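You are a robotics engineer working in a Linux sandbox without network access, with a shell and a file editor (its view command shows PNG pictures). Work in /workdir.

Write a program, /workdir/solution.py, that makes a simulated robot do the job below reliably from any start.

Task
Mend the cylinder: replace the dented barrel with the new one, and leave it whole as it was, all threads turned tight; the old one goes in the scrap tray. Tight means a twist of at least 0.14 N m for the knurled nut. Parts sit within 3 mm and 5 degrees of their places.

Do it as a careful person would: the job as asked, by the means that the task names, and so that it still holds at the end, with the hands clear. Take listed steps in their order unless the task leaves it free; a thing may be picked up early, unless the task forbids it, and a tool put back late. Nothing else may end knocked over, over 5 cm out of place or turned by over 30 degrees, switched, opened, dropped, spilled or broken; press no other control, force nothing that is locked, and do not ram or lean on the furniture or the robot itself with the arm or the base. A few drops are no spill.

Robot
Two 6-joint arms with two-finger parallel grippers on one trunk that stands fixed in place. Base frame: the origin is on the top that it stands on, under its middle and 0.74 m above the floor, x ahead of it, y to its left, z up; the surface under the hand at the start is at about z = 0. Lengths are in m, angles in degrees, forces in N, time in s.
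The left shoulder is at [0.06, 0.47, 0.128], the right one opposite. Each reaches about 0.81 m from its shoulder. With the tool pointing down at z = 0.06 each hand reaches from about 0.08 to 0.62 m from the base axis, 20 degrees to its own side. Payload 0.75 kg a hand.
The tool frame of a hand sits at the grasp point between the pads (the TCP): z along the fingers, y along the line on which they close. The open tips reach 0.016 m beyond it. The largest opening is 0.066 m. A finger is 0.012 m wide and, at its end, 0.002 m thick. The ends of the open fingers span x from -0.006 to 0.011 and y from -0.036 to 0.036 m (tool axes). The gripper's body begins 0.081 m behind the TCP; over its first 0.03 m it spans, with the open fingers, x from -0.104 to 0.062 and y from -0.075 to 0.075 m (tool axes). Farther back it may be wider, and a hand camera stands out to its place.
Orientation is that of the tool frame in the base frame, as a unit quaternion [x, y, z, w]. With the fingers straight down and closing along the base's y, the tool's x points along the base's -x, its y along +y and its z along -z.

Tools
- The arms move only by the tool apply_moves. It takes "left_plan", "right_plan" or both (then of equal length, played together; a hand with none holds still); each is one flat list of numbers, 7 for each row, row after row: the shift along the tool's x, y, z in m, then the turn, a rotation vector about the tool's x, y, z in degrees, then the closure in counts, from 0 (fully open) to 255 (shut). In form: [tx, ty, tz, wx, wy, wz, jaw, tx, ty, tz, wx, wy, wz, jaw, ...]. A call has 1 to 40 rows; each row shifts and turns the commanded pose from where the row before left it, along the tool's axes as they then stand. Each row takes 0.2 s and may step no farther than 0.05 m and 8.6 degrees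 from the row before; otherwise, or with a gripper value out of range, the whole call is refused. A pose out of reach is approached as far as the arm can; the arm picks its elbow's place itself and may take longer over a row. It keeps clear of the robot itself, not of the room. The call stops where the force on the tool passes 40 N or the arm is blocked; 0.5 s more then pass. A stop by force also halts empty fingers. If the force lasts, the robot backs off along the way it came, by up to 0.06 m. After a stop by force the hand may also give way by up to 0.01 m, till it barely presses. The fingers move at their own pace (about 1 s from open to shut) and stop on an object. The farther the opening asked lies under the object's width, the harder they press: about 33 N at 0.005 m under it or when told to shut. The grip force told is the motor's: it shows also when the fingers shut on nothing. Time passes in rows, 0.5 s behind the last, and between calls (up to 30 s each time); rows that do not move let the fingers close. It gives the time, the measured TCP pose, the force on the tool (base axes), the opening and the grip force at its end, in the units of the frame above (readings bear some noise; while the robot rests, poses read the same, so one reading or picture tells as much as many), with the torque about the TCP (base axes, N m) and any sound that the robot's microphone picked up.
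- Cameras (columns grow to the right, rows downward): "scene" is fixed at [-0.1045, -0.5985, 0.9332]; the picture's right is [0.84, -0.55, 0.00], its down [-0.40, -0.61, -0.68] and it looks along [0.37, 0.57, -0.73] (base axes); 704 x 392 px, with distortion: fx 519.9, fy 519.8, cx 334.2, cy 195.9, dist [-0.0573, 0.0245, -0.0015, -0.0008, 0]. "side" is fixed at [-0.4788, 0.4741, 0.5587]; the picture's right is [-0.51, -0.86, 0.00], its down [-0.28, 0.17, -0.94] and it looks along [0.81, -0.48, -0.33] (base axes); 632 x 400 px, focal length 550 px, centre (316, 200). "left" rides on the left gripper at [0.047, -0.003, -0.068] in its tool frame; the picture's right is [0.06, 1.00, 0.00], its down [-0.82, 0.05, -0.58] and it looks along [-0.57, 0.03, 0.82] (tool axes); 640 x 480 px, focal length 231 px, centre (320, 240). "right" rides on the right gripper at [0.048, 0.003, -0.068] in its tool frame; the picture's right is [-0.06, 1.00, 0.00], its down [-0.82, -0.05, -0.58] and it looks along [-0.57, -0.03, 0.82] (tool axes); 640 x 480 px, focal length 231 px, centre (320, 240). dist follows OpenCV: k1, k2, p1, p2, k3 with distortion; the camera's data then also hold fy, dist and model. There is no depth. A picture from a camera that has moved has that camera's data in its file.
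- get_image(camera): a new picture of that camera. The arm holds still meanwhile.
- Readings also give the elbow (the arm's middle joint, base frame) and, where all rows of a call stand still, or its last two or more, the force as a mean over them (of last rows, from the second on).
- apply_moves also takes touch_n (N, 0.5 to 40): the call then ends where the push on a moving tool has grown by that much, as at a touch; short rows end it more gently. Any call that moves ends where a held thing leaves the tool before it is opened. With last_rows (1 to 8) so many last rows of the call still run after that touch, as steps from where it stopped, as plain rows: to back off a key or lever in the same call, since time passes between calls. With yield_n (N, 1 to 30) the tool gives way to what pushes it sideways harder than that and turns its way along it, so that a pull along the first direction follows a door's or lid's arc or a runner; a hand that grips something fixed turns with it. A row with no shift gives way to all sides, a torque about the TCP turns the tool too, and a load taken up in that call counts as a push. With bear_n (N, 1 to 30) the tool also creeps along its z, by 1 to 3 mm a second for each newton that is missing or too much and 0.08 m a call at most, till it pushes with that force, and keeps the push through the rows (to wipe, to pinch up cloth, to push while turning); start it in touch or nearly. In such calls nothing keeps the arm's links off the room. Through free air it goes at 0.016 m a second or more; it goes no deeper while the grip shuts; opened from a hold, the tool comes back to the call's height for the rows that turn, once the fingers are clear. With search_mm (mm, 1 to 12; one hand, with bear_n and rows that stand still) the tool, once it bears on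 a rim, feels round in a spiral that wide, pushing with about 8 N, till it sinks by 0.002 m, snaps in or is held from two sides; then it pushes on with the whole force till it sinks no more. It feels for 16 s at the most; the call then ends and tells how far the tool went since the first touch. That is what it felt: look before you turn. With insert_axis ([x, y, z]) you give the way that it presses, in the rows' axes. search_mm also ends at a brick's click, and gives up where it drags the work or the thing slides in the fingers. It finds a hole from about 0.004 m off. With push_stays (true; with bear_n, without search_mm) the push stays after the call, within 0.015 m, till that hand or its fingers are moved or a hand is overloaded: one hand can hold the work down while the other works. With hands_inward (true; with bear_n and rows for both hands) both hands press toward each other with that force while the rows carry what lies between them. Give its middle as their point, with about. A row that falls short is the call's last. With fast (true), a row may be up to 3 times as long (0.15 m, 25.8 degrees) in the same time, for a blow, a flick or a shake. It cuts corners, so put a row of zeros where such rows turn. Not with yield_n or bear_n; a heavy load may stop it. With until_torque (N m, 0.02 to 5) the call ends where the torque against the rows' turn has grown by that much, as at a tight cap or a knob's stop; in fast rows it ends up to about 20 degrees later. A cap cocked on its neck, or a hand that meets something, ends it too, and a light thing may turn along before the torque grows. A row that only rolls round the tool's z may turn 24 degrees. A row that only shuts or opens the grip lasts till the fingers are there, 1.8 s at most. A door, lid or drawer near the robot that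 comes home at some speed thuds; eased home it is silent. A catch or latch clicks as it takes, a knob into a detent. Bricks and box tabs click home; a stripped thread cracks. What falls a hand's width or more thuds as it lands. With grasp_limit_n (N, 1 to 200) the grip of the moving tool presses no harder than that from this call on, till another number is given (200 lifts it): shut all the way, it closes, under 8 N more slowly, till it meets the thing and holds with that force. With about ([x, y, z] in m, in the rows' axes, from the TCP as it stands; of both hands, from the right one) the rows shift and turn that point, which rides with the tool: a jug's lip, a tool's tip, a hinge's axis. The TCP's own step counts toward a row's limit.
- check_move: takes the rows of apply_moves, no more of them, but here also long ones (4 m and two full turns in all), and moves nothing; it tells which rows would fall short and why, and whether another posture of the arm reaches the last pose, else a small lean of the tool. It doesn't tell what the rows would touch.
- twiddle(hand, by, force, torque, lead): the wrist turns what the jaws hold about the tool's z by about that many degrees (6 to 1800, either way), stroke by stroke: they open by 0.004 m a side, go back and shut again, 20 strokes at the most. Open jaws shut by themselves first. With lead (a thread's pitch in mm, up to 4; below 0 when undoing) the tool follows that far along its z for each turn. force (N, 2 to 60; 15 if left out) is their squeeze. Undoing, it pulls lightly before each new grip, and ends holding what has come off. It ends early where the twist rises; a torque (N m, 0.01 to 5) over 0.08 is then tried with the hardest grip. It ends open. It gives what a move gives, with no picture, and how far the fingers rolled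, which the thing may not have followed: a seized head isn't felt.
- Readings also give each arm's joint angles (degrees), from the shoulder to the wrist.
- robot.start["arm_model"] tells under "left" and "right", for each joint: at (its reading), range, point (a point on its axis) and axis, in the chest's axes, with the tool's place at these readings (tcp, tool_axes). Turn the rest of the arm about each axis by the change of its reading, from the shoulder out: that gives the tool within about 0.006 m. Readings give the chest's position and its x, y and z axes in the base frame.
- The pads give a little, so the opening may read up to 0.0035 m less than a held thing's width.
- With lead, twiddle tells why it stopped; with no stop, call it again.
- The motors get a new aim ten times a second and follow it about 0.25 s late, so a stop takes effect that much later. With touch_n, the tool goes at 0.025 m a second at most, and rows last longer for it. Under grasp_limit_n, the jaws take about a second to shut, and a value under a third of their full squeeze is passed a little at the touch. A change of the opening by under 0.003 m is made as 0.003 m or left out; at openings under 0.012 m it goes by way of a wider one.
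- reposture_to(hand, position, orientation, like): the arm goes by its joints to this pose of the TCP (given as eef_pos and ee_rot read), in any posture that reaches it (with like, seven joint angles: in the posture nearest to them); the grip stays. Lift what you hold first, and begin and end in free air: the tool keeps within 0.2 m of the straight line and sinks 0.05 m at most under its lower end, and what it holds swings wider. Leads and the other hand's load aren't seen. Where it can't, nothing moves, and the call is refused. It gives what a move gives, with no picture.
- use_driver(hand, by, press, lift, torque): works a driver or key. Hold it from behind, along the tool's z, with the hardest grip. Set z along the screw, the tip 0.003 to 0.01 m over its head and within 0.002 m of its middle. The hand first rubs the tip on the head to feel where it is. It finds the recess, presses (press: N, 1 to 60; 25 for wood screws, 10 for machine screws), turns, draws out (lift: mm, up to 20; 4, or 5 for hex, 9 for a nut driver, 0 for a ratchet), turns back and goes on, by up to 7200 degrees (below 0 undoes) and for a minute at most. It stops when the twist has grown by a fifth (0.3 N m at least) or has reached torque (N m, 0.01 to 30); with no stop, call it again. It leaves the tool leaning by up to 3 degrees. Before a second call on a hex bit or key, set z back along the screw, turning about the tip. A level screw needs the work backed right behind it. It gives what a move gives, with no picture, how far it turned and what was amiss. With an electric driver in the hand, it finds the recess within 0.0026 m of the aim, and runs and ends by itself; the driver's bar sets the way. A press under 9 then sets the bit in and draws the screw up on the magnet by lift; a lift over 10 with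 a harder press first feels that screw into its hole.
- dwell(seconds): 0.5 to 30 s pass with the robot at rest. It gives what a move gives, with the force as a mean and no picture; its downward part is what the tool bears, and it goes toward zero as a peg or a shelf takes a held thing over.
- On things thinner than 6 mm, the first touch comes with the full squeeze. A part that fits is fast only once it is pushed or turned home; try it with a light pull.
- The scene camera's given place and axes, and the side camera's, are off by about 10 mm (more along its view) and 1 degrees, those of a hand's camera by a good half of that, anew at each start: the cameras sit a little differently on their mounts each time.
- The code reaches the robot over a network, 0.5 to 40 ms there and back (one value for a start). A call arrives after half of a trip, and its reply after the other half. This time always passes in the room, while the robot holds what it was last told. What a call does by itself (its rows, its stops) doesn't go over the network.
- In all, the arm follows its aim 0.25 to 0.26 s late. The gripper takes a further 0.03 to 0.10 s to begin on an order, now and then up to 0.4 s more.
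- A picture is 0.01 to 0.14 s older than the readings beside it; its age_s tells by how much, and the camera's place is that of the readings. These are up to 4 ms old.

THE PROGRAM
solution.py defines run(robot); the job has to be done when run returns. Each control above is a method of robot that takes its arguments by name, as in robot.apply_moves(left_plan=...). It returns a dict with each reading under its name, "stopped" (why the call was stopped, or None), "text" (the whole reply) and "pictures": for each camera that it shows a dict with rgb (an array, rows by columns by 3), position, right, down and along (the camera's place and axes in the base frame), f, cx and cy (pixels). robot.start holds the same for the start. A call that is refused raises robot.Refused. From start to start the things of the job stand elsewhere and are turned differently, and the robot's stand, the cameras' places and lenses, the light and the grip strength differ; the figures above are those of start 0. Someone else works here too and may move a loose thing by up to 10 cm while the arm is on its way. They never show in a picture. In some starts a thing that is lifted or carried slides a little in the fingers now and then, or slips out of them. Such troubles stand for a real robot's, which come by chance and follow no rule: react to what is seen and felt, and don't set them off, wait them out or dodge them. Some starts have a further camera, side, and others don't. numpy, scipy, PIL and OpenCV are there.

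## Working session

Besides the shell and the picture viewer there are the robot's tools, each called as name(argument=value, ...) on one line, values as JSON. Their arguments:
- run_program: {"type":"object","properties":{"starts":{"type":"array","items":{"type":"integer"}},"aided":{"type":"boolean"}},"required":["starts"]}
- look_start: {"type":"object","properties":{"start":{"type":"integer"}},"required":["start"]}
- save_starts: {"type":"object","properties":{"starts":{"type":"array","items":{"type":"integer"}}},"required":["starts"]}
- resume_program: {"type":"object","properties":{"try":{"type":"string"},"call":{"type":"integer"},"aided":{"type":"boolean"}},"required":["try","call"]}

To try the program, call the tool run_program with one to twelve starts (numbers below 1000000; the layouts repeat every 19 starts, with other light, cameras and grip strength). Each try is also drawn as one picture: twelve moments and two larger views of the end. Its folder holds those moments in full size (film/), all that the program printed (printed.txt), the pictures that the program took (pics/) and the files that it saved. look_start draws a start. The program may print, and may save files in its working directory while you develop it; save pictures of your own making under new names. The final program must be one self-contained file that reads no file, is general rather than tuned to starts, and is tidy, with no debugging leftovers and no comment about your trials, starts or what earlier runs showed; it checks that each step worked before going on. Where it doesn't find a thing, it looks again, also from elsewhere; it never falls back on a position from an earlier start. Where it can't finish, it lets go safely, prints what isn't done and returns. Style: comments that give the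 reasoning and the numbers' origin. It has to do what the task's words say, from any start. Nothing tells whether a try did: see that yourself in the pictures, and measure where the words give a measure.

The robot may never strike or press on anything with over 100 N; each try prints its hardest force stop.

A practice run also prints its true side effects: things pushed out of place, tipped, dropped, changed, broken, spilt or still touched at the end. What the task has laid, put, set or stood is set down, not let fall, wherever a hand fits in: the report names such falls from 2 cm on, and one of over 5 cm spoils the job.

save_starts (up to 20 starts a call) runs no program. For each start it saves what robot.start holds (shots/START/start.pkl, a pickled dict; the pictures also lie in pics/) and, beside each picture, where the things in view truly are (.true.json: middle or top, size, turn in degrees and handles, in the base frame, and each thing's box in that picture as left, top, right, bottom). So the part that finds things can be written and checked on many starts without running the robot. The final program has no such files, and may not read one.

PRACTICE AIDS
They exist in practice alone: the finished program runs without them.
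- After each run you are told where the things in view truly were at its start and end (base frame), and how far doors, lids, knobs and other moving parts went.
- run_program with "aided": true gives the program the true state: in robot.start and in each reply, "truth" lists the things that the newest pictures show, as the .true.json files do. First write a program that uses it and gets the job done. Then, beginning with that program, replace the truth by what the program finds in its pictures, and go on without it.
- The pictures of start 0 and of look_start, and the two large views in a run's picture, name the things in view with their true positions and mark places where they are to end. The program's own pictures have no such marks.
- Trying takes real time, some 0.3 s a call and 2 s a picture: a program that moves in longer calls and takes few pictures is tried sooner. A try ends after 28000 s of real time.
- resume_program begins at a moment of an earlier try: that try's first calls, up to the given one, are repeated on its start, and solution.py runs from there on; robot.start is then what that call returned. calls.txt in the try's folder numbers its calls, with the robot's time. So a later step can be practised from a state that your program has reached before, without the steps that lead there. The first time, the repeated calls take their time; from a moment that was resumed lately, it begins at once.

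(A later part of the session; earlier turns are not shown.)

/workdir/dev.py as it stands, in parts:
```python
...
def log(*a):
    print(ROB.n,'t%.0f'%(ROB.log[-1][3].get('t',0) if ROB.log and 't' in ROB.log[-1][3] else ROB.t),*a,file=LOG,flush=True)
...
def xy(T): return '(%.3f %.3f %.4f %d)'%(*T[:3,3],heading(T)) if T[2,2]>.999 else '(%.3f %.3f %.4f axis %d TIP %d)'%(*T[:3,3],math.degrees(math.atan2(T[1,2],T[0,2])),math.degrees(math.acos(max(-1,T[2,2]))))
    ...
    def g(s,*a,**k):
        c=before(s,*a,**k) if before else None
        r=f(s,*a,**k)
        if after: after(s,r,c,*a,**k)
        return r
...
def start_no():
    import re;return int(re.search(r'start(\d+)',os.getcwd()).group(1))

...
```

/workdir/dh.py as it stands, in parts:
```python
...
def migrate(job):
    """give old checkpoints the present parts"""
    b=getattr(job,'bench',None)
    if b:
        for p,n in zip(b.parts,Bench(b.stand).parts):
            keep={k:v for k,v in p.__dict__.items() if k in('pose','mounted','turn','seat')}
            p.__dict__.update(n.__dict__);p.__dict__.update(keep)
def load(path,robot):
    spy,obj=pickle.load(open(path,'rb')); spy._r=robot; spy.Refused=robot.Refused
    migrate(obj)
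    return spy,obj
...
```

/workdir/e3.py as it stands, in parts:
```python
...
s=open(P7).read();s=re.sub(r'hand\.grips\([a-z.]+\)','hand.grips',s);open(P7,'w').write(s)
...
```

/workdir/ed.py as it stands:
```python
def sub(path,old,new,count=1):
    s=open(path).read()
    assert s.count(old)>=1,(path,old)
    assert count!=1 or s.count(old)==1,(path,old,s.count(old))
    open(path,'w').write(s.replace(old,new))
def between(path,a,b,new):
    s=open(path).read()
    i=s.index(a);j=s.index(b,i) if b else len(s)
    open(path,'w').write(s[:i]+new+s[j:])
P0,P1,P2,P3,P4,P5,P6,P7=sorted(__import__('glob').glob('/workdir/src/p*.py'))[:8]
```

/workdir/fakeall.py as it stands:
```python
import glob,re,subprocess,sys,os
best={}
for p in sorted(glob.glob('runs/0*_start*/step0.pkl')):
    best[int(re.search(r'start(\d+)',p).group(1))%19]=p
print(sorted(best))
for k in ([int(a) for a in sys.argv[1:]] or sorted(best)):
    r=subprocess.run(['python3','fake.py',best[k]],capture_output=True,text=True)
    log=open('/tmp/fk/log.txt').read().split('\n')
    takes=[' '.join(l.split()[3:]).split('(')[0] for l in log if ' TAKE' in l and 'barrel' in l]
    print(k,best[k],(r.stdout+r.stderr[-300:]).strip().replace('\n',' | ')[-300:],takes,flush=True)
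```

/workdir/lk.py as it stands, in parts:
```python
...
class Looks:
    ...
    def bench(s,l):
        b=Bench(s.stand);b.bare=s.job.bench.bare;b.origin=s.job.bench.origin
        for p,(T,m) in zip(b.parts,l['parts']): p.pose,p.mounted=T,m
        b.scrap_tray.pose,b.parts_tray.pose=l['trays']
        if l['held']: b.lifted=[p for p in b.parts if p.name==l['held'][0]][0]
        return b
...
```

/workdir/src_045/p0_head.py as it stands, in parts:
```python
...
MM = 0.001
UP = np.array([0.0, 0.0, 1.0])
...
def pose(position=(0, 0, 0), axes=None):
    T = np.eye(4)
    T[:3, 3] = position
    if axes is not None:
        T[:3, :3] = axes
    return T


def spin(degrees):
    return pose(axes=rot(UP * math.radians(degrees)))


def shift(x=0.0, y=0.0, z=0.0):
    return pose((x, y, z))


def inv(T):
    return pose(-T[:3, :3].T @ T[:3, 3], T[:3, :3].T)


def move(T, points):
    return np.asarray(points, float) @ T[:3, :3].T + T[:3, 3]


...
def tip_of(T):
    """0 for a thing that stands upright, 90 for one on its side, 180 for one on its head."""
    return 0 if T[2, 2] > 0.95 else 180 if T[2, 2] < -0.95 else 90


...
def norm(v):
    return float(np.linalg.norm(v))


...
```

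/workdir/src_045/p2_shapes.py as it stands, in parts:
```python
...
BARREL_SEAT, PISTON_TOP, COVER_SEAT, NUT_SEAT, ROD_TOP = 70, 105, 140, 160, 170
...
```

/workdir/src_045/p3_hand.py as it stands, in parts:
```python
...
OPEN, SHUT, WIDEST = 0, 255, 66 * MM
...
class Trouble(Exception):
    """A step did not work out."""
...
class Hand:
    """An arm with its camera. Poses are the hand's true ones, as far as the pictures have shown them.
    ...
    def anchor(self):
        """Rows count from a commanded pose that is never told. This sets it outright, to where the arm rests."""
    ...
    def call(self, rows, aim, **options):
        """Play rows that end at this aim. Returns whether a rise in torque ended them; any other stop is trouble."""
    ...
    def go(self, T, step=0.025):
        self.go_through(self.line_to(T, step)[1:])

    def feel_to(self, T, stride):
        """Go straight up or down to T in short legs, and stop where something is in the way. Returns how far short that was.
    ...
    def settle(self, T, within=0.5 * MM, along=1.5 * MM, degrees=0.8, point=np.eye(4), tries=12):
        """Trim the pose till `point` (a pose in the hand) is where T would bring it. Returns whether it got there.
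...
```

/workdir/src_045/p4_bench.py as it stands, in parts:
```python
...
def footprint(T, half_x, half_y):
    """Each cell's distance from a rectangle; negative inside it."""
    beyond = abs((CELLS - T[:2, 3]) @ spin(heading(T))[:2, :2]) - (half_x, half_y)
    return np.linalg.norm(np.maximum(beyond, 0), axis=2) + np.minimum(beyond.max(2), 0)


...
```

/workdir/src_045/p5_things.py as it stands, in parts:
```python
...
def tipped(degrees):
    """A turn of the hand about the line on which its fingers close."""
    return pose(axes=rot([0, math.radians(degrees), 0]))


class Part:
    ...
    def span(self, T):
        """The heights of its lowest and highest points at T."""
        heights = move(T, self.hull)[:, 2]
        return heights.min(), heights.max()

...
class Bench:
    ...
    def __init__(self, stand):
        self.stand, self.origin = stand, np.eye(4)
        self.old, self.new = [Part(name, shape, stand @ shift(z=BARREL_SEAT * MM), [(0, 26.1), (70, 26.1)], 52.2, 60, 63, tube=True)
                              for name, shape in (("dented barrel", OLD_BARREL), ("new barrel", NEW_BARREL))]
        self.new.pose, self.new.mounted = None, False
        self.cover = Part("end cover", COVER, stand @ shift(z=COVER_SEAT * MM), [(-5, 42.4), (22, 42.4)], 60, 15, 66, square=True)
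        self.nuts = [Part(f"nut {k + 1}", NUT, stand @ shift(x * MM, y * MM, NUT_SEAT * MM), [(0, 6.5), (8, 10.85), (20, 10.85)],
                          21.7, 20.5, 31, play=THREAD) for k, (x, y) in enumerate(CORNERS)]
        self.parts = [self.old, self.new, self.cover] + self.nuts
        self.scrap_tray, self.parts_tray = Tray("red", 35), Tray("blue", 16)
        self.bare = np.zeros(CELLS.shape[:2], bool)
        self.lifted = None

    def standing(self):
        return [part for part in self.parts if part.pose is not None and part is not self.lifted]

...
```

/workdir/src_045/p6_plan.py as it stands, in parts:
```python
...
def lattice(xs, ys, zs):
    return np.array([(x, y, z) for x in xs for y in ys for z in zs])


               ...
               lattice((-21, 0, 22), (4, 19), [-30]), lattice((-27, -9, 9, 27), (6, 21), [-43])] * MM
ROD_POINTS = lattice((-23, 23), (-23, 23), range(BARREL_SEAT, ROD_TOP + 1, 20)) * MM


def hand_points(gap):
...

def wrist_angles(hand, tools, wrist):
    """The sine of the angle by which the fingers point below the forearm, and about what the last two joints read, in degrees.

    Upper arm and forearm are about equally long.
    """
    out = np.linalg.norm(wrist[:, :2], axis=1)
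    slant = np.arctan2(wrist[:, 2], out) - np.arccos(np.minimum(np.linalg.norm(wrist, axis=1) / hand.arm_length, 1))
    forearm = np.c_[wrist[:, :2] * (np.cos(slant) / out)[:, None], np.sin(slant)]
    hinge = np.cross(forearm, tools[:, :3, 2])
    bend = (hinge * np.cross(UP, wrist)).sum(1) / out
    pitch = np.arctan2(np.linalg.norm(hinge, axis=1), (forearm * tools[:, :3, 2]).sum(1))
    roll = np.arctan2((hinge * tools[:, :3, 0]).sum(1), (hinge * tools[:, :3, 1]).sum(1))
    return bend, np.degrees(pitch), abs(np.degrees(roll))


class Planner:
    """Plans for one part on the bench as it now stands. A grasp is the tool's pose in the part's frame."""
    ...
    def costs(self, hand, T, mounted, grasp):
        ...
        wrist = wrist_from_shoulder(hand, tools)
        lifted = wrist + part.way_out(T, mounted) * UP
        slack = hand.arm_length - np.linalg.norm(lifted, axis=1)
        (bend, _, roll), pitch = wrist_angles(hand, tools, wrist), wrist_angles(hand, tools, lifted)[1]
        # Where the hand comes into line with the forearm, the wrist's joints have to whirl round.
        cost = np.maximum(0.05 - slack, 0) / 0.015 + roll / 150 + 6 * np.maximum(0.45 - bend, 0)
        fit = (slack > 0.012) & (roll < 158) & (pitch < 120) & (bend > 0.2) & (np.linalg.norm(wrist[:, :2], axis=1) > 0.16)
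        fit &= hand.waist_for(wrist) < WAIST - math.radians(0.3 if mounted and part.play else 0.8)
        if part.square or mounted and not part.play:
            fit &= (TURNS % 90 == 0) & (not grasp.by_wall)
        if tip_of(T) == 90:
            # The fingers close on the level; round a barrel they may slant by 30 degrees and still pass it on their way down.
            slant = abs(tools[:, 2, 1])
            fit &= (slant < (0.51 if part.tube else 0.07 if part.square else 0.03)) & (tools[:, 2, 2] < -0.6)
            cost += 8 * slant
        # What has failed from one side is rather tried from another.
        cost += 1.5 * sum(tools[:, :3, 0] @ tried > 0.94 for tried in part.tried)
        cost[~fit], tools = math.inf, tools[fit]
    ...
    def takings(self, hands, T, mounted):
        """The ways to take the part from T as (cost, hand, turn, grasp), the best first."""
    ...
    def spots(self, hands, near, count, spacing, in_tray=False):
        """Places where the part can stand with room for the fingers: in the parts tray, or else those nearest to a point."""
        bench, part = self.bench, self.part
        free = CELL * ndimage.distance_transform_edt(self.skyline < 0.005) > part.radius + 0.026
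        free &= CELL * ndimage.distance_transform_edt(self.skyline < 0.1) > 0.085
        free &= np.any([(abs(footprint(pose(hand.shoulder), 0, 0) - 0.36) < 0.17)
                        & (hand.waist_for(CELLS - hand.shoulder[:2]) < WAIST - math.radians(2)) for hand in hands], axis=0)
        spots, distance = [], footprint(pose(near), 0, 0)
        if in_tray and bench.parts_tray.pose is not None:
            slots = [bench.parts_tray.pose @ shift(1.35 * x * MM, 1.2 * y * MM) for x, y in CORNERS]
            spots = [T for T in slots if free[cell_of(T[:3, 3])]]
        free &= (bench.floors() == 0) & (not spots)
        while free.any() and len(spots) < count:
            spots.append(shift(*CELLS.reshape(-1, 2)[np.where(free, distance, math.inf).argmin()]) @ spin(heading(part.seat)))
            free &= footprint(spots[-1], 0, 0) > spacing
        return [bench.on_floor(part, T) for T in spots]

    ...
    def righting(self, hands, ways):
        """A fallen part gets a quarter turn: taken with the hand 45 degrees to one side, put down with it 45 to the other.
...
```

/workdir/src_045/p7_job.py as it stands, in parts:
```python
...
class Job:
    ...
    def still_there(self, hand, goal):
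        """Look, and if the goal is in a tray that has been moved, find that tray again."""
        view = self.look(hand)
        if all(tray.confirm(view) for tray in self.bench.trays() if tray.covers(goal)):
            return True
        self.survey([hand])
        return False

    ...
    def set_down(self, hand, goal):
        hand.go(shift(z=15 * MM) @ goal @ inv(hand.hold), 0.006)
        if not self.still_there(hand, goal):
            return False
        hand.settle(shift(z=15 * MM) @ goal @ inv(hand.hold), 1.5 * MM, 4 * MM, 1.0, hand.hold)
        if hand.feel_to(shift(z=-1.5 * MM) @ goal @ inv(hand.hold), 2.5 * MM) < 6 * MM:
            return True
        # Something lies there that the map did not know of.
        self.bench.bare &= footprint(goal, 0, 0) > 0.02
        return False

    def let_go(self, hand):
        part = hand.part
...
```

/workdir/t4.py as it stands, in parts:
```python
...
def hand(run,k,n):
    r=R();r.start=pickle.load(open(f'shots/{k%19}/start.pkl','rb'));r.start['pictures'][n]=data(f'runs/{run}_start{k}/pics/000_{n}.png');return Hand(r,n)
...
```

```bash
cd /workdir; cat > /tmp/e46.py <<'E'
from ed import *
sub(P6,'''def wrist_angles(hand, tools, wrist):
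    """The sine of the angle by which the fingers point below the forearm, and about what the last two joints read, in degrees.

    Upper arm and forearm are about equally long.
    """
    out = np.linalg.norm(wrist[:, :2], axis=1)
    slant = np.arctan2(wrist[:, 2], out) - np.arccos(np.minimum(np.linalg.norm(wrist, axis=1) / hand.arm_length, 1))
    forearm = np.c_[wrist[:, :2] * (np.cos(slant) / out)[:, None], np.sin(slant)]
    hinge = np.cross(forearm, tools[:, :3, 2])
    bend = (hinge * np.cross(UP, wrist)).sum(1) / out
''','''def forearm_for(hand, wrist):
    """The way from the elbow to the wrist. Upper arm and forearm are about equally long."""
    out = np.linalg.norm(wrist[:, :2], axis=1)
    slant = np.arctan2(wrist[:, 2], out) - np.arccos(np.minimum(np.linalg.norm(wrist, axis=1) / hand.arm_length, 1))
    return np.c_[wrist[:, :2] * (np.cos(slant) / out)[:, None], np.sin(slant)]


def forearm_room(hand, wrist, points):
    """How near the forearm's axis comes to any of these points."""
    forearm, offsets = forearm_for(hand, wrist)[:, None], points - hand.shoulder - wrist[:, None]
    along = np.minimum((offsets * forearm).sum(2, keepdims=True), 0)
    return np.linalg.norm(offsets - along * forearm, axis=2).min(1)


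def wrist_angles(hand, tools, wrist):
    """The sine of the angle by which the fingers point below the forearm, and about what the last two joints read, in degrees."""
    forearm = forearm_for(hand, wrist)
    hinge = np.cross(forearm, tools[:, :3, 2])
    bend = (hinge * np.cross(UP, wrist)).sum(1) / np.linalg.norm(wrist[:, :2], axis=1)
''')
sub(P6,'''ROD_POINTS = lattice((-23, 23), (-23, 23), range(BARREL_SEAT, ROD_TOP + 1, 20)) * MM
''','''ROD_POINTS = lattice((-23, 23), (-23, 23), range(BARREL_SEAT, ROD_TOP + 1, 20)) * MM
NUT_TOPS = lattice((-23, 23), (-23, 23), [NUT_SEAT + 20]) * MM
''')
sub(P6,'''        if part.square or mounted and not part.play:
''','''        # A hand that reaches past the cylinder brings the forearm down over it. That is about as thick as the wrist,
        # so with a nut's radius 50 mm from its axis is a touch.
        room = forearm_room(hand, wrist, move(self.bench.stand, NUT_TOPS))
        fit &= room > 0.06
        cost += np.maximum(0.08 - room, 0) / 0.01
        if part.square or mounted and not part.play:
''')
sub(P6,'''        spots, distance = [], footprint(pose(near), 0, 0)
''','''        for T in bench.awkward:
            free &= footprint(T, 0, 0) > part.radius + 0.04
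        spots, distance = [], footprint(pose(near), 0, 0)
''')
sub(P5,'''        self.lifted = None

    def standing''','''        self.lifted = None
        self.awkward = []   # places where a part could not be set down

    def standing''')
sub(P7,'''        hand.go(shift(z=15 * MM) @ goal @ inv(hand.hold), 0.006)
        if not self.still_there(hand, goal):
            return False
        hand.settle(shift(z=15 * MM) @ goal @ inv(hand.hold), 1.5 * MM, 4 * MM, 1.0, hand.hold)
        if hand.feel_to(shift(z=-1.5 * MM) @ goal @ inv(hand.hold), 2.5 * MM) < 6 * MM:
            return True
        # Something lies there that the map did not know of.
        self.bench.bare &= footprint(goal, 0, 0) > 0.02
        return False
''','''        hand.go(shift(z=15 * MM) @ goal @ inv(hand.hold), 0.006)
        if not self.still_there(hand, goal):
            return False
        # If the part does not get down, something is in the way that the map knows nothing of; the place is then left alone.
        self.bench.awkward.append(goal)
        hand.settle(shift(z=15 * MM) @ goal @ inv(hand.hold), 1.5 * MM, 4 * MM, 1.0, hand.hold)
        if hand.feel_to(shift(z=-1.5 * MM) @ goal @ inv(hand.hold), 2.5 * MM) >= 6 * MM:
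            return False
        self.bench.awkward.pop()
        return True
''')
E
PYTHONPATH=. python3 /tmp/e46.py; cat dh.py; cat build.py; grep -n "NUT_SEAT\b.*=" src/p2_shapes.py
```

```text
"""dev harness: call counting, checkpoints"""
import sys; sys.path.insert(0,'/workdir')
from core import *
import pickle, os, time
np.set_printoptions(precision=4,suppress=True,linewidth=200)
class Spy:
    def __init__(s,robot,n=0):
        s._r=robot; s.n=n; s.start=robot.start; s.Refused=robot.Refused; s.truth=robot.start.get('truth'); s.log=[]
    def __getattr__(s,k):
        if k.startswith('_'): raise AttributeError(k)
        f=getattr(s._r,k)
        def g(**a):
            s.n+=1
            r=f(**a)
            if r.get('truth'): s.truth=r['truth']
            s.log.append((s.n,k,a,{x:y for x,y in r.items() if x!='pictures'}))
            return r
        return g
    def __getstate__(s): return {'n':s.n,'start':s.start,'log':s.log,'truth':s.truth}
    def __setstate__(s,d): s.__dict__.update(d)
def save(name,robot,obj):
    pickle.dump((robot,obj),open(name+'.pkl','wb')); print('CHECKPOINT',name,'call',robot.n)
def migrate(job):
    """give old checkpoints the present parts"""
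    b=getattr(job,'bench',None)
    if b:
        for p,n in zip(b.parts,Bench(b.stand).parts):
            keep={k:v for k,v in p.__dict__.items() if k in('pose','mounted','turn','seat')}
            p.__dict__.update(n.__dict__);p.__dict__.update(keep)
def load(path,robot):
    spy,obj=pickle.load(open(path,'rb')); spy._r=robot; spy.Refused=robot.Refused
    migrate(obj)
    return spy,obj
def things(tr,name): return [t for t in tr if t['name']==name]
def brief(r):
    keys=('left_','right_','chest','t:','left joints','right joints')
    return ' | '.join(l for l in r['text'].split('\n') if not l.startswith(keys))
import glob
src='\n\n'.join(open(f).read().rstrip('\n')+'\n' for f in sorted(glob.glob('/workdir/src/p*.py')))
open('/workdir/core.py','w').write(src)
open('/workdir/final.py','w').write(''.join(l for l in src.splitlines(True) if not l.rstrip().endswith('#dev')))
5:BARREL_SEAT, PISTON_TOP, COVER_SEAT, NUT_SEAT, ROD_TOP = 70, 105, 140, 160, 170
```

```bash
cd /workdir; python3 - <<'E'
from ed import *
sub('dh.py','''    if b:
''','''    if b:
        b.awkward=getattr(b,'awkward',[])
''')
open('dev.py','a').write('''
def carry_drops(plan):
    """inject slip-outs in mid-carry: plan = {(part name, n-th carry of it): share of the way}"""
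    counts={};armed=[None]
    put=Job.put;fly=Job.fly_over;through=Hand.go_through;call=Hand.call;state={'fly':False}
    def put2(s,h,w,stop=None):
        counts[h.part.name]=counts.get(h.part.name,0)+1;armed[0]=plan.get((h.part.name,counts[h.part.name]))
        try: return put(s,h,w,stop)
        finally: armed[0]=None
    def call2(s,rows,aim,**k):
        if armed[0] is not None and s.part and len(rows)>6 and sum(norm(r[:2]) for r in rows)>.03:
            n=max(1,int(armed[0]*(len(rows)-1)));armed[0]=None
            jaw=float(243*(1-min(s.gap+.006,.066)/.066))
            rows=[list(r) for r in rows[:n+2]]
            for r in rows[n:]: r[6]=jaw
            call(s,rows+[[0]*6+[jaw]]*2,aim);call(s,[[0]*6+[SHUT]]*2,aim);s.aim=s.q.copy();s.anchor()
            log(' DROP',s.part.name,xy(s.held))
            raise Trouble('injected slip')
        return call(s,rows,aim,**k)
    Job.put=put2;Hand.call=call2
def random_drops(seed,count=2,names=None):
    r=np.random.default_rng(seed)
    opts=[('nut %d'%k,n) for k in (1,2,3,4) for n in (1,2)]+[('end cover',1),('end cover',2),('dented barrel',1),('new barrel',1)]
    if names: opts=[o for o in opts if o[0] in names]
    plan={opts[i]:float(r.uniform(.1,.9)) for i in r.choice(len(opts),count,replace=False)}
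    print('plan',plan);carry_drops(plan)
''')
E
python3 build.py; ls runs/*start141/step1*.pkl | tail; cat > t31.py <<'E'
from dh import *
spy,job=pickle.load(open('runs/041_start141/step10.pkl','rb'));migrate(job);b=job.bench;p=b.nuts[2]
print(job.hands[0].name,b.stand[:3,3],[h.shoulder for h in job.hands])
for tip in (180,90):
  for x,y in ((.372,-.078),(.33,-.05),(.3,-.1),(.35,-.3)):
    T=shift(x,y)@spin(40)@tipped(tip);p.pose=shift(z=-p.span(T)[0])@T;p.mounted=False
    pl=Planner(b,p);ways=pl.takings(job.hands,p.pose,False)
    print(tip,x,y,[(round(c,1),h.name,int(t),round(g.tilt)) for c,h,t,g in ways][:5])
    if not ways: continue
    t0=time.time();best=pl.righting(job.hands,ways)
    if best[1] is None: print('   NONE');continue
    print('   ->',round(best[0],1),best[1].name,best[2],round(best[3].tilt),best[4][0][:3,3],tip_of(best[4][0]),round(time.time()-t0,1))
E
python3 t31.py
```

```text
runs/041_start141/step1.pkl
runs/041_start141/step10.pkl
runs/041_start141/step11.pkl
runs/041_start141/step12.pkl
left [ 0.1934 -0.0402  0.    ] [array([0.0399, 0.4531, 0.128 ]), array([ 0.0782, -0.493 ,  0.128 ])]
180 0.372 -0.078 [(np.float64(6.9), 'right', 27, 150), (np.float64(7.0), 'right', 21, 165), (np.float64(7.5), 'right', 204, 165), (np.float64(7.8), 'right', 195, 150), (np.float64(11.7), 'left', 75, 150)]
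   -> 12.7 right 27 150 [0.295 0.035 0.02 ] 180 2.2
180 0.33 -0.05 [(np.float64(2.8), 'right', 273, 180), (np.float64(2.8), 'right', 273, 180), (np.float64(3.0), 'left', 114, 165), (np.float64(3.3), 'left', 123, 150), (np.float64(3.7), 'left', 303, 165)]
   -> 7.4 left 114 165 [0.32  0.075 0.02 ] 180 4.6
180 0.3 -0.1 [(np.float64(2.6), 'right', 24, 180), (np.float64(2.6), 'right', 24, 180), (np.float64(2.9), 'right', 312, 165), (np.float64(3.5), 'right', 123, 165), (np.float64(4.8), 'right', 258, 150)]
   -> 16.9 left 153 135 [0.3513 0.14   0.0108] 90 4.5
180 0.35 -0.3 [(np.float64(2.8), 'right', 78, 180), (np.float64(2.8), 'right', 78, 180), (np.float64(4.0), 'right', 330, 165), (np.float64(4.2), 'right', 111, 165), (np.float64(4.5), 'right', 123, 150)]
   -> 15.5 right 129 135 [ 0.33   -0.4963  0.0108] 90 5.3
90 0.372 -0.078 []
90 0.33 -0.05 [(np.float64(3.9), 'right', 0, 105), (np.float64(4.8), 'right', 180, 105), (np.float64(6.5), 'right', 0, 90)]
   -> 12.4 right 0 105 [0.315  0.0663 0.0108] 90 2.6
90 0.3 -0.1 [(np.float64(3.6), 'right', 0, 90), (np.float64(6.8), 'right', 0, 75)]
   -> 17.3 right 0 75 [ 0.335  -0.32    0.0108] 90 3.2
90 0.35 -0.3 [(np.float64(6.7), 'right', 0, 105), (np.float64(10.4), 'right', 0, 90)]
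   -> 12.5 right 0 105 [ 0.365  -0.49    0.0108] 90 5.9
```

```bash
cd /workdir; nproc; timeout 570 python3 fakeall.py 2>&1 | cut -c1-260
```

```text
2
[0, 1, 2, 3, 4, 5, 6, 7, 8, 9, 10, 11, 12, 13, 14, 15, 16, 17, 18]
0 runs/041_start133/step0.pkl done 494 907.2000000000517 ['dented barrel right turn 90 tilt 25 ', 'new barrel left turn 357 tilt 0 ']
1 runs/041_start77/step0.pkl done 501 923.5000000000558 ['dented barrel left turn 270 tilt 35 ', 'new barrel left turn 303 tilt 6 ']
2 runs/041_start135/step0.pkl done 500 945.8000000000595 ['dented barrel right turn 90 tilt 15 ', 'new barrel left turn 309 tilt 6 ']
3 runs/042_start155/step0.pkl done 585 1026.700000000069 ['dented barrel left turn 180 tilt 45 ', 'new barrel left turn 213 tilt 6 WALL ', 'new barrel left turn 216 tilt 0 ']
4 runs/041_start137/step0.pkl done 507 959.5000000000626 ['dented barrel right turn 90 tilt 15 ', 'new barrel left turn 303 tilt 15 ']
5 runs/042_start157/step0.pkl done 561 992.5000000000645 ['dented barrel left turn 0 tilt 45 ', 'new barrel left turn 309 tilt 0 ']
6 runs/042_start158/step0.pkl done 557 977.1000000000615 ['dented barrel left turn 270 tilt 35 ', 'new barrel left turn 9 tilt 25 ']
7 runs/038_start64/step0.pkl done 496 923.0000000000548 ['dented barrel right turn 90 tilt 25 ', 'new barrel left turn 258 tilt 15 ']
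8 runs/041_start141/step0.pkl done 496 926.0000000000556 ['dented barrel right turn 90 tilt 6 ', 'new barrel left turn 288 tilt 15 ']
9 runs/042_start142/step0.pkl done 552 956.0000000000576 ['dented barrel left turn 270 tilt 35 ', 'new barrel left turn 282 tilt 0 ']
10 runs/042_start143/step0.pkl done 554 981.6000000000615 ['dented barrel right turn 90 tilt 25 ', 'new barrel left turn 297 tilt 10 ']
11 runs/042_start144/step0.pkl done 551 979.7000000000614 ['dented barrel right turn 90 tilt 15 ', 'new barrel left turn 291 tilt 10 ']
12 runs/042_start145/step0.pkl done 560 989.200000000064 ['dented barrel left turn 270 tilt 35 ', 'new barrel left turn 327 tilt 15 ']
13 runs/042_start146/step0.pkl done 553 965.1000000000591 ['dented barrel left turn 270 tilt 35 ', 'new barrel left turn 234 tilt 15 ']
14 runs/042_start147/step0.pkl done 563 992.5000000000646 ['dented barrel left turn 270 tilt 25 ', 'new barrel left turn 213 tilt 15 ']
15 runs/042_start148/step0.pkl done 552 979.8000000000617 ['dented barrel left turn 270 tilt 0 ', 'new barrel left turn 297 tilt 6 ']
16 runs/042_start149/step0.pkl done 557 977.3000000000615 ['dented barrel left turn 270 tilt 35 ', 'new barrel left turn 324 tilt 0 ']
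17 runs/042_start150/step0.pkl done 567 1031.100000000071 ['dented barrel right turn 90 tilt 6 ', 'new barrel left turn 294 tilt 15 ']
18 runs/041_start132/step0.pkl done 516 923.0000000000538 ['dented barrel left turn 270 tilt 25 ', 'new barrel left turn 348 tilt 6 WALL ', 'new barrel left turn 354 tilt 0 ']
```

```bash
cd /workdir; cat > solution.py <<'E'
import sys; sys.path.insert(0,'/workdir')
import dev
def run(robot):
    k=dev.start_no()
    if k!=217: dev.random_drops(k,3)
    dev.go(robot)
E
cp solution.py /tmp/sol_drop3.py
```

```text
(no output)
```

run_program(starts=[217,301,302,303,304,305,306,307,308,309,310,311], aided=true)

```text
start 217: the program ran to its end; ended at 1356 s after 797 calls; force stops 0; side effects: none; picture: runs/046_start217/film.png
truly, at the start (base frame, m): new barrel middle [0.176, 0.126, 0.035], turned 127.0 degrees; end cover middle [0.185, -0.025, 0.149], turned -90.0 degrees; knurled nut middle [0.162, -0.002, 0.17], turned -90.0 degrees; knurled nut middle [0.208, -0.002, 0.17], turned -90.0 degrees; knurled nut middle [0.162, -0.048, 0.17], turned -90.0 degrees; knurled nut middle [0.208, -0.048, 0.17], turned -90.0 degrees; dented barrel middle [0.185, -0.025, 0.105], turned -90.0 degrees; scrap tray top [0.23, -0.218, 0.004], turned -111.0 degrees; leaflet middle [0.479, -0.15, 0.133], turned -88.0 degrees; scrap tray middle [0.23, -0.218, 0.018], turned -111.0 degrees; blue parts tray middle [0.205, 0.295, 0.008], turned -90.0 degrees
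truly, at the end (base frame, m): new barrel middle [0.185, -0.025, 0.105], turned 106.0 degrees; end cover middle [0.186, -0.025, 0.148], turned -90.0 degrees; knurled nut middle [0.162, -0.002, 0.17], turned 0.0 degrees; knurled nut middle [0.208, -0.002, 0.17], turned -89.0 degrees; knurled nut middle [0.162, -0.048, 0.17], turned 91.0 degrees; knurled nut middle [0.208, -0.048, 0.17], turned -11.0 degrees; dented barrel middle [0.23, -0.219, 0.039], turned -126.0 degrees; scrap tray top [0.23, -0.217, 0.004], turned -111.0 degrees; blue parts tray middle [0.205, 0.295, 0.008], turned -90.0 degrees; scrap tray middle [0.23, -0.217, 0.018], turned -111.0 degrees; leaflet middle [0.479, -0.15, 0.133], turned -88.0 degrees

start 301: the program ran to its end; ended at 2302 s after 1216 calls; force stops 0; side effects: none; picture: runs/046_start301/film.png
truly, at the start (base frame, m): new barrel middle [0.277, 0.306, 0.035], turned -84.0 degrees; end cover middle [0.235, 0.125, 0.149], turned -90.0 degrees; knurled nut middle [0.212, 0.148, 0.17], turned -90.0 degrees; knurled nut middle [0.258, 0.148, 0.17], turned -90.0 degrees; knurled nut middle [0.212, 0.102, 0.17], turned -90.0 degrees; knurled nut middle [0.258, 0.102, 0.17], turned -90.0 degrees; dented barrel middle [0.235, 0.125, 0.105], turned -90.0 degrees; scrap tray top [0.162, -0.131, 0.004], turned -104.0 degrees; blue parts tray middle [0.255, 0.445, 0.008], turned -90.0 degrees
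truly, at the end (base frame, m): new barrel middle [0.235, 0.125, 0.105], turned -138.0 degrees; end cover middle [0.235, 0.125, 0.148], turned -90.0 degrees; knurled nut middle [0.212, 0.148, 0.17], turned -104.0 degrees; knurled nut middle [0.258, 0.148, 0.17], turned 133.0 degrees; knurled nut middle [0.212, 0.102, 0.17], turned 99.0 degrees; knurled nut middle [0.258, 0.102, 0.17], turned 10.0 degrees; dented barrel middle [0.161, -0.133, 0.039], turned -104.0 degrees; blue parts tray middle [0.256, 0.445, 0.008], turned -90.0 degrees
plan {('nut 3', 1): 0.8414985376147828, ('nut 1', 2): 0.8075083625829862, ('nut 2', 1): 0.686510088199938}
123 injected slip; looking again
293 the right hand has no clear way to [0.334 0.1   0.105]; looking again
305 the left hand has no clear way to [0.334 0.099 0.104]; looking again
321 the right hand has no clear way to [0.334 0.1   0.105]; looking again
427 injected slip; looking again
505 the left arm fell short; looking again
732 the nut 1 is not where it was; looking again
762 injected slip; looking again

start 302: the program ran to its end; ended at 1764 s after 968 calls; force stops 0; side effects: cyl barrel old was dropped, not set down; picture: runs/046_start302/film.png
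truly, at the start (base frame, m): new barrel middle [0.222, 0.113, 0.035], turned 136.0 degrees; end cover middle [0.185, -0.025, 0.149], turned -90.0 degrees; knurled nut middle [0.162, -0.002, 0.17], turned -90.0 degrees; knurled nut middle [0.208, -0.002, 0.17], turned -90.0 degrees; knurled nut middle [0.162, -0.048, 0.17], turned -90.0 degrees; knurled nut middle [0.208, -0.048, 0.17], turned -90.0 degrees; dented barrel middle [0.185, -0.025, 0.105], turned -90.0 degrees; scrap tray top [0.185, -0.199, 0.004], turned -102.0 degrees; scrap tray middle [0.185, -0.199, 0.018], turned -102.0 degrees; blue parts tray middle [0.205, 0.295, 0.008], turned -90.0 degrees; leaflet middle [0.464, 0.043, 0.133], turned -108.0 degrees
truly, at the end (base frame, m): new barrel middle [0.185, -0.025, 0.105], turned 122.0 degrees; end cover middle [0.185, -0.025, 0.148], turned 90.0 degrees; knurled nut middle [0.162, -0.002, 0.17], turned 4.0 degrees; knurled nut middle [0.208, -0.002, 0.17], turned 41.0 degrees; knurled nut middle [0.162, -0.048, 0.17], turned -28.0 degrees; knurled nut middle [0.208, -0.048, 0.17], turned 31.0 degrees; dented barrel middle [0.181, -0.249, 0.031], turned 79.0 degrees; scrap tray top [0.184, -0.202, 0.004], turned -102.0 degrees; blue parts tray middle [0.205, 0.295, 0.008], turned -90.0 degrees; scrap tray middle [0.184, -0.202, 0.018], turned -102.0 degrees
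plan {('dented barrel', 1): 0.5451245147025775, ('end cover', 1): 0.253096255247645, ('new barrel', 1): 0.29682073544829646}
274 injected slip; looking again
380 injected slip; looking again
399 the new barrel is not where it was; looking again
444 injected slip; looking again

start 303: the program ran to its end; ended at 1674 s after 930 calls; force stops 0; side effects: cyl barrel old was dropped, not set down; picture: runs/046_start303/film.png
truly, at the start (base frame, m): new barrel middle [0.154, 0.081, 0.035], turned 99.0 degrees; end cover middle [0.235, 0.125, 0.149], turned -90.0 degrees; knurled nut middle [0.212, 0.148, 0.17], turned -90.0 degrees; knurled nut middle [0.258, 0.148, 0.17], turned -90.0 degrees; knurled nut middle [0.212, 0.102, 0.17], turned -90.0 degrees; knurled nut middle [0.258, 0.102, 0.17], turned -90.0 degrees; dented barrel middle [0.235, 0.125, 0.105], turned -90.0 degrees; scrap tray top [0.139, -0.108, 0.004], turned -92.0 degrees; leaflet middle [0.485, 0.219, 0.133], turned -78.0 degrees; blue parts tray middle [0.255, 0.445, 0.008], turned -90.0 degrees
truly, at the end (base frame, m): new barrel middle [0.235, 0.125, 0.105], turned 26.0 degrees; end cover middle [0.235, 0.125, 0.148], turned -90.0 degrees; knurled nut middle [0.212, 0.148, 0.17], turned -139.0 degrees; knurled nut middle [0.258, 0.148, 0.17], turned -81.0 degrees; knurled nut middle [0.212, 0.102, 0.17], turned 14.0 degrees; knurled nut middle [0.258, 0.102, 0.17], turned 35.0 degrees; dented barrel middle [0.099, -0.107, 0.03], turned 81.0 degrees; scrap tray top [0.133, -0.108, 0.004], turned -91.0 degrees; blue parts tray middle [0.256, 0.448, 0.008], turned -91.0 degrees; leaflet middle [0.485, 0.219, 0.133], turned -78.0 degrees
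plan {('dented barrel', 1): 0.3191386206585398, ('nut 3', 1): 0.7526236250589594, ('nut 2', 1): 0.186106451228071}
115 injected slip; looking again
213 injected slip; looking again
421 injected slip; looking again

start 304: the program ran to its end; ended at 1611 s after 880 calls; force stops 0; side effects: none; picture: runs/046_start304/film.png
truly, at the start (base frame, m): new barrel middle [0.325, 0.144, 0.035], turned -49.0 degrees; end cover middle [0.235, 0.075, 0.149], turned -90.0 degrees; knurled nut middle [0.212, 0.098, 0.17], turned -90.0 degrees; knurled nut middle [0.258, 0.098, 0.17], turned -90.0 degrees; knurled nut middle [0.212, 0.052, 0.17], turned -90.0 degrees; knurled nut middle [0.258, 0.052, 0.17], turned -90.0 degrees; dented barrel middle [0.235, 0.075, 0.105], turned -90.0 degrees; scrap tray top [0.319, -0.163, 0.004], turned -79.0 degrees; leaflet middle [0.512, 0.198, 0.133], turned -83.0 degrees; blue parts tray middle [0.255, 0.395, 0.008], turned -90.0 degrees; scrap tray middle [0.319, -0.163, 0.018], turned -79.0 degrees
truly, at the end (base frame, m): new barrel middle [0.235, 0.075, 0.105], turned -139.0 degrees; end cover middle [0.235, 0.075, 0.148], turned -90.0 degrees; knurled nut middle [0.212, 0.098, 0.17], turned 17.0 degrees; knurled nut middle [0.258, 0.098, 0.17], turned 26.0 degrees; knurled nut middle [0.212, 0.052, 0.17], turned 58.0 degrees; knurled nut middle [0.258, 0.052, 0.17], turned -20.0 degrees; dented barrel middle [0.321, -0.164, 0.039], turned -100.0 degrees; scrap tray top [0.319, -0.163, 0.004], turned -79.0 degrees; blue parts tray middle [0.255, 0.395, 0.008], turned -90.0 degrees; leaflet middle [0.512, 0.198, 0.133], turned -83.0 degrees; scrap tray middle [0.319, -0.163, 0.018], turned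 -79.0 degrees
plan {('nut 4', 2): 0.6011877401061734, ('nut 4', 1): 0.26945940648904465, ('dented barrel', 1): 0.7327176914675858}
229 injected slip; looking again
259 injected slip; looking again
337 injected slip; looking again
430 the end cover is not where it was; looking again
454 the end cover is nowhere to be seen; looking again

start 305: the program ran to its end; ended at 1640 s after 964 calls; force stops 0; side effects: none; picture: runs/046_start305/film.png
truly, at the start (base frame, m): new barrel middle [0.35, 0.018, 0.035], turned 38.0 degrees; end cover middle [0.235, 0.125, 0.149], turned -90.0 degrees; knurled nut middle [0.212, 0.148, 0.17], turned -90.0 degrees; knurled nut middle [0.258, 0.148, 0.17], turned -90.0 degrees; knurled nut middle [0.212, 0.102, 0.17], turned -90.0 degrees; knurled nut middle [0.258, 0.102, 0.17], turned -90.0 degrees; dented barrel middle [0.235, 0.125, 0.105], turned -90.0 degrees; scrap tray top [0.182, -0.144, 0.004], turned -91.0 degrees; blue parts tray middle [0.255, 0.445, 0.008], turned -90.0 degrees; leaflet middle [0.578, 0.113, 0.133], turned -74.0 degrees
truly, at the end (base frame, m): new barrel middle [0.235, 0.125, 0.105], turned 5.0 degrees; end cover middle [0.235, 0.125, 0.148], turned 0.0 degrees; knurled nut middle [0.212, 0.148, 0.17], turned -18.0 degrees; knurled nut middle [0.258, 0.148, 0.17], turned -12.0 degrees; knurled nut middle [0.212, 0.102, 0.17], turned 11.0 degrees; knurled nut middle [0.258, 0.102, 0.17], turned -114.0 degrees; dented barrel middle [0.18, -0.145, 0.039], turned -91.0 degrees; scrap tray top [0.182, -0.144, 0.004], turned -91.0 degrees; blue parts tray middle [0.255, 0.446, 0.008], turned -90.0 degrees
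plan {('nut 4', 2): 0.5393293149012457, ('nut 2', 2): 0.16113615716861407, ('end cover', 1): 0.5936523947311179}
263 injected slip; looking again
538 injected slip; looking again
726 injected slip; looking again

start 306: the program ran to its end; ended at 1797 s after 927 calls; force stops 0; side effects: cyl nut4 on the floor; picture: runs/046_start306/film.png
truly, at the start (base frame, m): new barrel middle [0.234, 0.165, 0.035], turned 92.0 degrees; end cover middle [0.235, 0.025, 0.149], turned -90.0 degrees; knurled nut middle [0.212, 0.048, 0.17], turned -90.0 degrees; knurled nut middle [0.258, 0.048, 0.17], turned -90.0 degrees; knurled nut middle [0.212, 0.002, 0.17], turned -90.0 degrees; knurled nut middle [0.258, 0.002, 0.17], turned -90.0 degrees; dented barrel middle [0.235, 0.025, 0.105], turned -90.0 degrees; scrap tray top [0.236, -0.212, 0.004], turned -100.0 degrees; scrap tray middle [0.236, -0.212, 0.018], turned -100.0 degrees; blue parts tray middle [0.255, 0.345, 0.008], turned -90.0 degrees; leaflet middle [0.577, 0.093, 0.133], turned -74.0 degrees
truly, at the end (base frame, m): new barrel middle [0.235, 0.025, 0.105], turned 48.0 degrees; end cover middle [0.235, 0.025, 0.148], turned -90.0 degrees; knurled nut middle [0.212, 0.048, 0.17], turned -21.0 degrees; knurled nut middle [0.258, 0.048, 0.17], turned 32.0 degrees; knurled nut middle [0.212, 0.002, 0.17], turned -79.0 degrees; knurled nut middle [0.345, 0.916, -0.729], turned 77.0 degrees; dented barrel middle [0.238, -0.21, 0.039], turned -124.0 degrees; scrap tray top [0.237, -0.211, 0.004], turned -100.0 degrees; scrap tray middle [0.237, -0.211, 0.018], turned -100.0 degrees; blue parts tray middle [0.258, 0.344, 0.008], turned -90.0 degrees; leaflet middle [0.577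, 0.093, 0.133], turned -74.0 degrees
plan {('nut 1', 1): 0.7876678680533024, ('nut 1', 2): 0.875822877700148, ('end cover', 1): 0.7791484327298276}
72 stopped in row 6 (left hand): the held thing left the tool; the commanded pose is now the measured one; looking again
102 injected slip; looking again
384 injected slip; looking again
771 stopped in row 8 (left hand): the held thing left the tool; the commanded pose is now the measured one; looking again
795 the nut 4 is nowhere to be seen; looking again
817 the nut 4 is nowhere to be seen; looking again
839 the nut 4 is nowhere to be seen; looking again
861 the nut 4 is nowhere to be seen; looking again
883 the nut 4 is nowhere to be seen; looking again
905 the nut 4 is nowhere to be seen; looking again
927 the nut 4 is nowhere to be seen; looking again
FAIL 927 Trouble('gave up on the nut 4') ['    r=f(s,*a,**k)', '  File "/workdir/core.py", line 1956, in persist']

start 307: the program ran to its end; ended at 1965 s after 1111 calls; force stops 0; side effects: none; picture: runs/046_start307/film.png
truly, at the start (base frame, m): new barrel middle [0.149, 0.111, 0.035], turned -29.0 degrees; end cover middle [0.235, 0.125, 0.149], turned -90.0 degrees; knurled nut middle [0.212, 0.148, 0.17], turned -90.0 degrees; knurled nut middle [0.258, 0.148, 0.17], turned -90.0 degrees; knurled nut middle [0.212, 0.102, 0.17], turned -90.0 degrees; knurled nut middle [0.258, 0.102, 0.17], turned -90.0 degrees; dented barrel middle [0.235, 0.125, 0.105], turned -90.0 degrees; scrap tray top [0.237, -0.172, 0.004], turned -123.0 degrees; leaflet middle [0.524, 0.049, 0.133], turned -82.0 degrees; blue parts tray middle [0.255, 0.445, 0.008], turned -90.0 degrees; scrap tray middle [0.237, -0.172, 0.018], turned -123.0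 degrees
truly, at the end (base frame, m): new barrel middle [0.235, 0.125, 0.105], turned 73.0 degrees; end cover middle [0.235, 0.125, 0.148], turned 0.0 degrees; knurled nut middle [0.212, 0.148, 0.17], turned 72.0 degrees; knurled nut middle [0.258, 0.148, 0.17], turned 37.0 degrees; knurled nut middle [0.212, 0.102, 0.17], turned 38.0 degrees; knurled nut middle [0.258, 0.102, 0.17], turned 67.0 degrees; dented barrel middle [0.238, -0.174, 0.039], turned 15.0 degrees; scrap tray top [0.237, -0.172, 0.004], turned -123.0 degrees; blue parts tray middle [0.255, 0.445, 0.008], turned -90.0 degrees; scrap tray middle [0.237, -0.172, 0.018], turned -123.0 degrees
plan {('nut 4', 1): 0.8225455864861712, ('end cover', 2): 0.2857971069054102, ('nut 3', 2): 0.19602657885443764}
233 injected slip; looking again
430 the nut 4 does not stay where it is put; looking again
651 injected slip; looking again
853 injected slip; looking again

start 308: the program ran to its end; ended at 1909 s after 1089 calls; force stops 0; side effects: none; picture: runs/046_start308/film.png
truly, at the start (base frame, m): new barrel middle [0.29, 0.124, 0.035], turned -133.0 degrees; end cover middle [0.185, -0.025, 0.149], turned -90.0 degrees; knurled nut middle [0.162, -0.002, 0.17], turned -90.0 degrees; knurled nut middle [0.208, -0.002, 0.17], turned -90.0 degrees; knurled nut middle [0.162, -0.048, 0.17], turned -90.0 degrees; knurled nut middle [0.208, -0.048, 0.17], turned -90.0 degrees; dented barrel middle [0.185, -0.025, 0.105], turned -90.0 degrees; scrap tray top [0.089, -0.203, 0.004], turned -96.0 degrees; leaflet middle [0.484, -0.139, 0.133], turned -88.0 degrees; blue parts tray middle [0.205, 0.295, 0.008], turned -90.0 degrees; scrap tray middle [0.089, -0.203, 0.018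], turned -96.0 degrees
truly, at the end (base frame, m): new barrel middle [0.185, -0.025, 0.105], turned -166.0 degrees; end cover middle [0.185, -0.025, 0.148], turned -90.0 degrees; knurled nut middle [0.162, -0.002, 0.17], turned -21.0 degrees; knurled nut middle [0.208, -0.002, 0.17], turned 118.0 degrees; knurled nut middle [0.162, -0.048, 0.17], turned 72.0 degrees; knurled nut middle [0.208, -0.048, 0.17], turned -40.0 degrees; dented barrel middle [0.088, -0.201, 0.039], turned -54.0 degrees; scrap tray top [0.089, -0.202, 0.004], turned -96.0 degrees; blue parts tray middle [0.205, 0.295, 0.008], turned -90.0 degrees
plan {('end cover', 1): 0.5022554763052727, ('nut 4', 1): 0.30037169279441944, ('nut 4', 2): 0.15908886551043527}
121 stopped in row 6 (right hand): the held thing left the tool; the commanded pose is now the measured one; looking again
232 injected slip; looking again
266 injected slip; looking again
361 injected slip; looking again
610 the nut 2 is not where it was; looking again
664 stopped in row 7 (right hand): the held thing left the tool; the commanded pose is now the measured one; looking again
683 the nut 2 is not where it was; looking again

start 309: the program ran to its end; ended at 1642 s after 938 calls; force stops 0; side effects: none; picture: runs/046_start309/film.png
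truly, at the start (base frame, m): new barrel middle [0.374, 0.068, 0.035], turned 3.0 degrees; end cover middle [0.235, 0.125, 0.149], turned -90.0 degrees; knurled nut middle [0.212, 0.148, 0.17], turned -90.0 degrees; knurled nut middle [0.258, 0.148, 0.17], turned -90.0 degrees; knurled nut middle [0.212, 0.102, 0.17], turned -90.0 degrees; knurled nut middle [0.258, 0.102, 0.17], turned -90.0 degrees; dented barrel middle [0.235, 0.125, 0.105], turned -90.0 degrees; scrap tray top [0.139, -0.159, 0.004], turned -87.0 degrees; blue parts tray middle [0.255, 0.445, 0.008], turned -90.0 degrees; leaflet middle [0.587, 0.13, 0.133], turned -91.0 degrees
truly, at the end (base frame, m): new barrel middle [0.235, 0.124, 0.105], turned -36.0 degrees; end cover middle [0.235, 0.124, 0.148], turned -90.0 degrees; knurled nut middle [0.212, 0.148, 0.17], turned 135.0 degrees; knurled nut middle [0.258, 0.148, 0.17], turned -17.0 degrees; knurled nut middle [0.212, 0.102, 0.17], turned 10.0 degrees; knurled nut middle [0.258, 0.102, 0.17], turned 49.0 degrees; dented barrel middle [0.139, -0.158, 0.039], turned -27.0 degrees; scrap tray top [0.139, -0.159, 0.004], turned -87.0 degrees; blue parts tray middle [0.256, 0.445, 0.008], turned -90.0 degrees
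plan {('nut 1', 1): 0.5928696190669612, ('nut 2', 1): 0.2966427957968881, ('nut 3', 2): 0.6022290611501908}
73 injected slip; looking again
128 injected slip; looking again
372 stopped in row 6 (left hand): the held thing left the tool; the commanded pose is now the measured one; looking again
595 stopped in row 8 (left hand): the held thing left the tool; the commanded pose is now the measured one; looking again
627 injected slip; looking again

start 310: the program ran to its end; ended at 1472 s after 837 calls; force stops 0; side effects: none; picture: runs/046_start310/film.png
truly, at the start (base frame, m): new barrel middle [0.045, 0.178, 0.035], turned -60.0 degrees; end cover middle [0.235, 0.125, 0.149], turned -90.0 degrees; knurled nut middle [0.212, 0.148, 0.17], turned -90.0 degrees; knurled nut middle [0.258, 0.148, 0.17], turned -90.0 degrees; knurled nut middle [0.212, 0.102, 0.17], turned -90.0 degrees; knurled nut middle [0.258, 0.102, 0.17], turned -90.0 degrees; dented barrel middle [0.235, 0.125, 0.105], turned -90.0 degrees; scrap tray top [0.174, -0.162, 0.004], turned -94.0 degrees; blue parts tray middle [0.255, 0.445, 0.008], turned -90.0 degrees; leaflet middle [0.503, 0.181, 0.133], turned -107.0 degrees
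truly, at the end (base frame, m): new barrel middle [0.235, 0.125, 0.105], turned -74.0 degrees; end cover middle [0.235, 0.124, 0.148], turned -90.0 degrees; knurled nut middle [0.212, 0.148, 0.17], turned 81.0 degrees; knurled nut middle [0.258, 0.148, 0.17], turned 35.0 degrees; knurled nut middle [0.212, 0.102, 0.17], turned 47.0 degrees; knurled nut middle [0.258, 0.102, 0.17], turned 22.0 degrees; dented barrel middle [0.176, -0.164, 0.039], turned -100.0 degrees; scrap tray top [0.174, -0.162, 0.004], turned -94.0 degrees; blue parts tray middle [0.255, 0.445, 0.008], turned -90.0 degrees; leaflet middle [0.503, 0.181, 0.133], turned -107.0 degrees
plan {('nut 1', 2): 0.6467441615359127, ('nut 3', 2): 0.3031055867746011, ('nut 1', 1): 0.2968661634207484}
65 injected slip; looking again
411 injected slip; looking again
592 injected slip; looking again

start 311: the program ran to its end; ended at 1672 s after 1000 calls; force stops 0; side effects: none; picture: runs/046_start311/film.png
truly, at the start (base frame, m): new barrel middle [0.133, 0.097, 0.035], turned 112.0 degrees; end cover middle [0.235, 0.025, 0.149], turned -90.0 degrees; knurled nut middle [0.212, 0.048, 0.17], turned -90.0 degrees; knurled nut middle [0.258, 0.048, 0.17], turned -90.0 degrees; knurled nut middle [0.212, 0.002, 0.17], turned -90.0 degrees; knurled nut middle [0.258, 0.002, 0.17], turned -90.0 degrees; dented barrel middle [0.235, 0.025, 0.105], turned -90.0 degrees; scrap tray top [0.25, -0.25, 0.004], turned -77.0 degrees; scrap tray middle [0.25, -0.25, 0.018], turned -77.0 degrees; leaflet middle [0.595, 0.107, 0.133], turned -99.0 degrees; blue parts tray middle [0.255, 0.345, 0.008], turned -90.0 degrees
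truly, at the end (base frame, m): new barrel middle [0.235, 0.025, 0.105], turned 121.0 degrees; end cover middle [0.235, 0.025, 0.148], turned -90.0 degrees; knurled nut middle [0.212, 0.048, 0.17], turned 24.0 degrees; knurled nut middle [0.258, 0.048, 0.17], turned 81.0 degrees; knurled nut middle [0.212, 0.002, 0.17], turned 12.0 degrees; knurled nut middle [0.258, 0.002, 0.17], turned 4.0 degrees; dented barrel middle [0.25, -0.251, 0.039], turned -131.0 degrees; scrap tray top [0.251, -0.249, 0.004], turned -77.0 degrees; blue parts tray middle [0.255, 0.345, 0.008], turned -90.0 degrees; scrap tray middle [0.251, -0.249, 0.018], turned -77.0 degrees
plan {('nut 2', 1): 0.6604651291012962, ('nut 2', 2): 0.20829682042159758, ('nut 1', 2): 0.7360960524650032}
129 injected slip; looking again
420 injected slip; looking again
552 the fingers touched something on their way to the nut 2; looking again
586 injected slip; looking again
```

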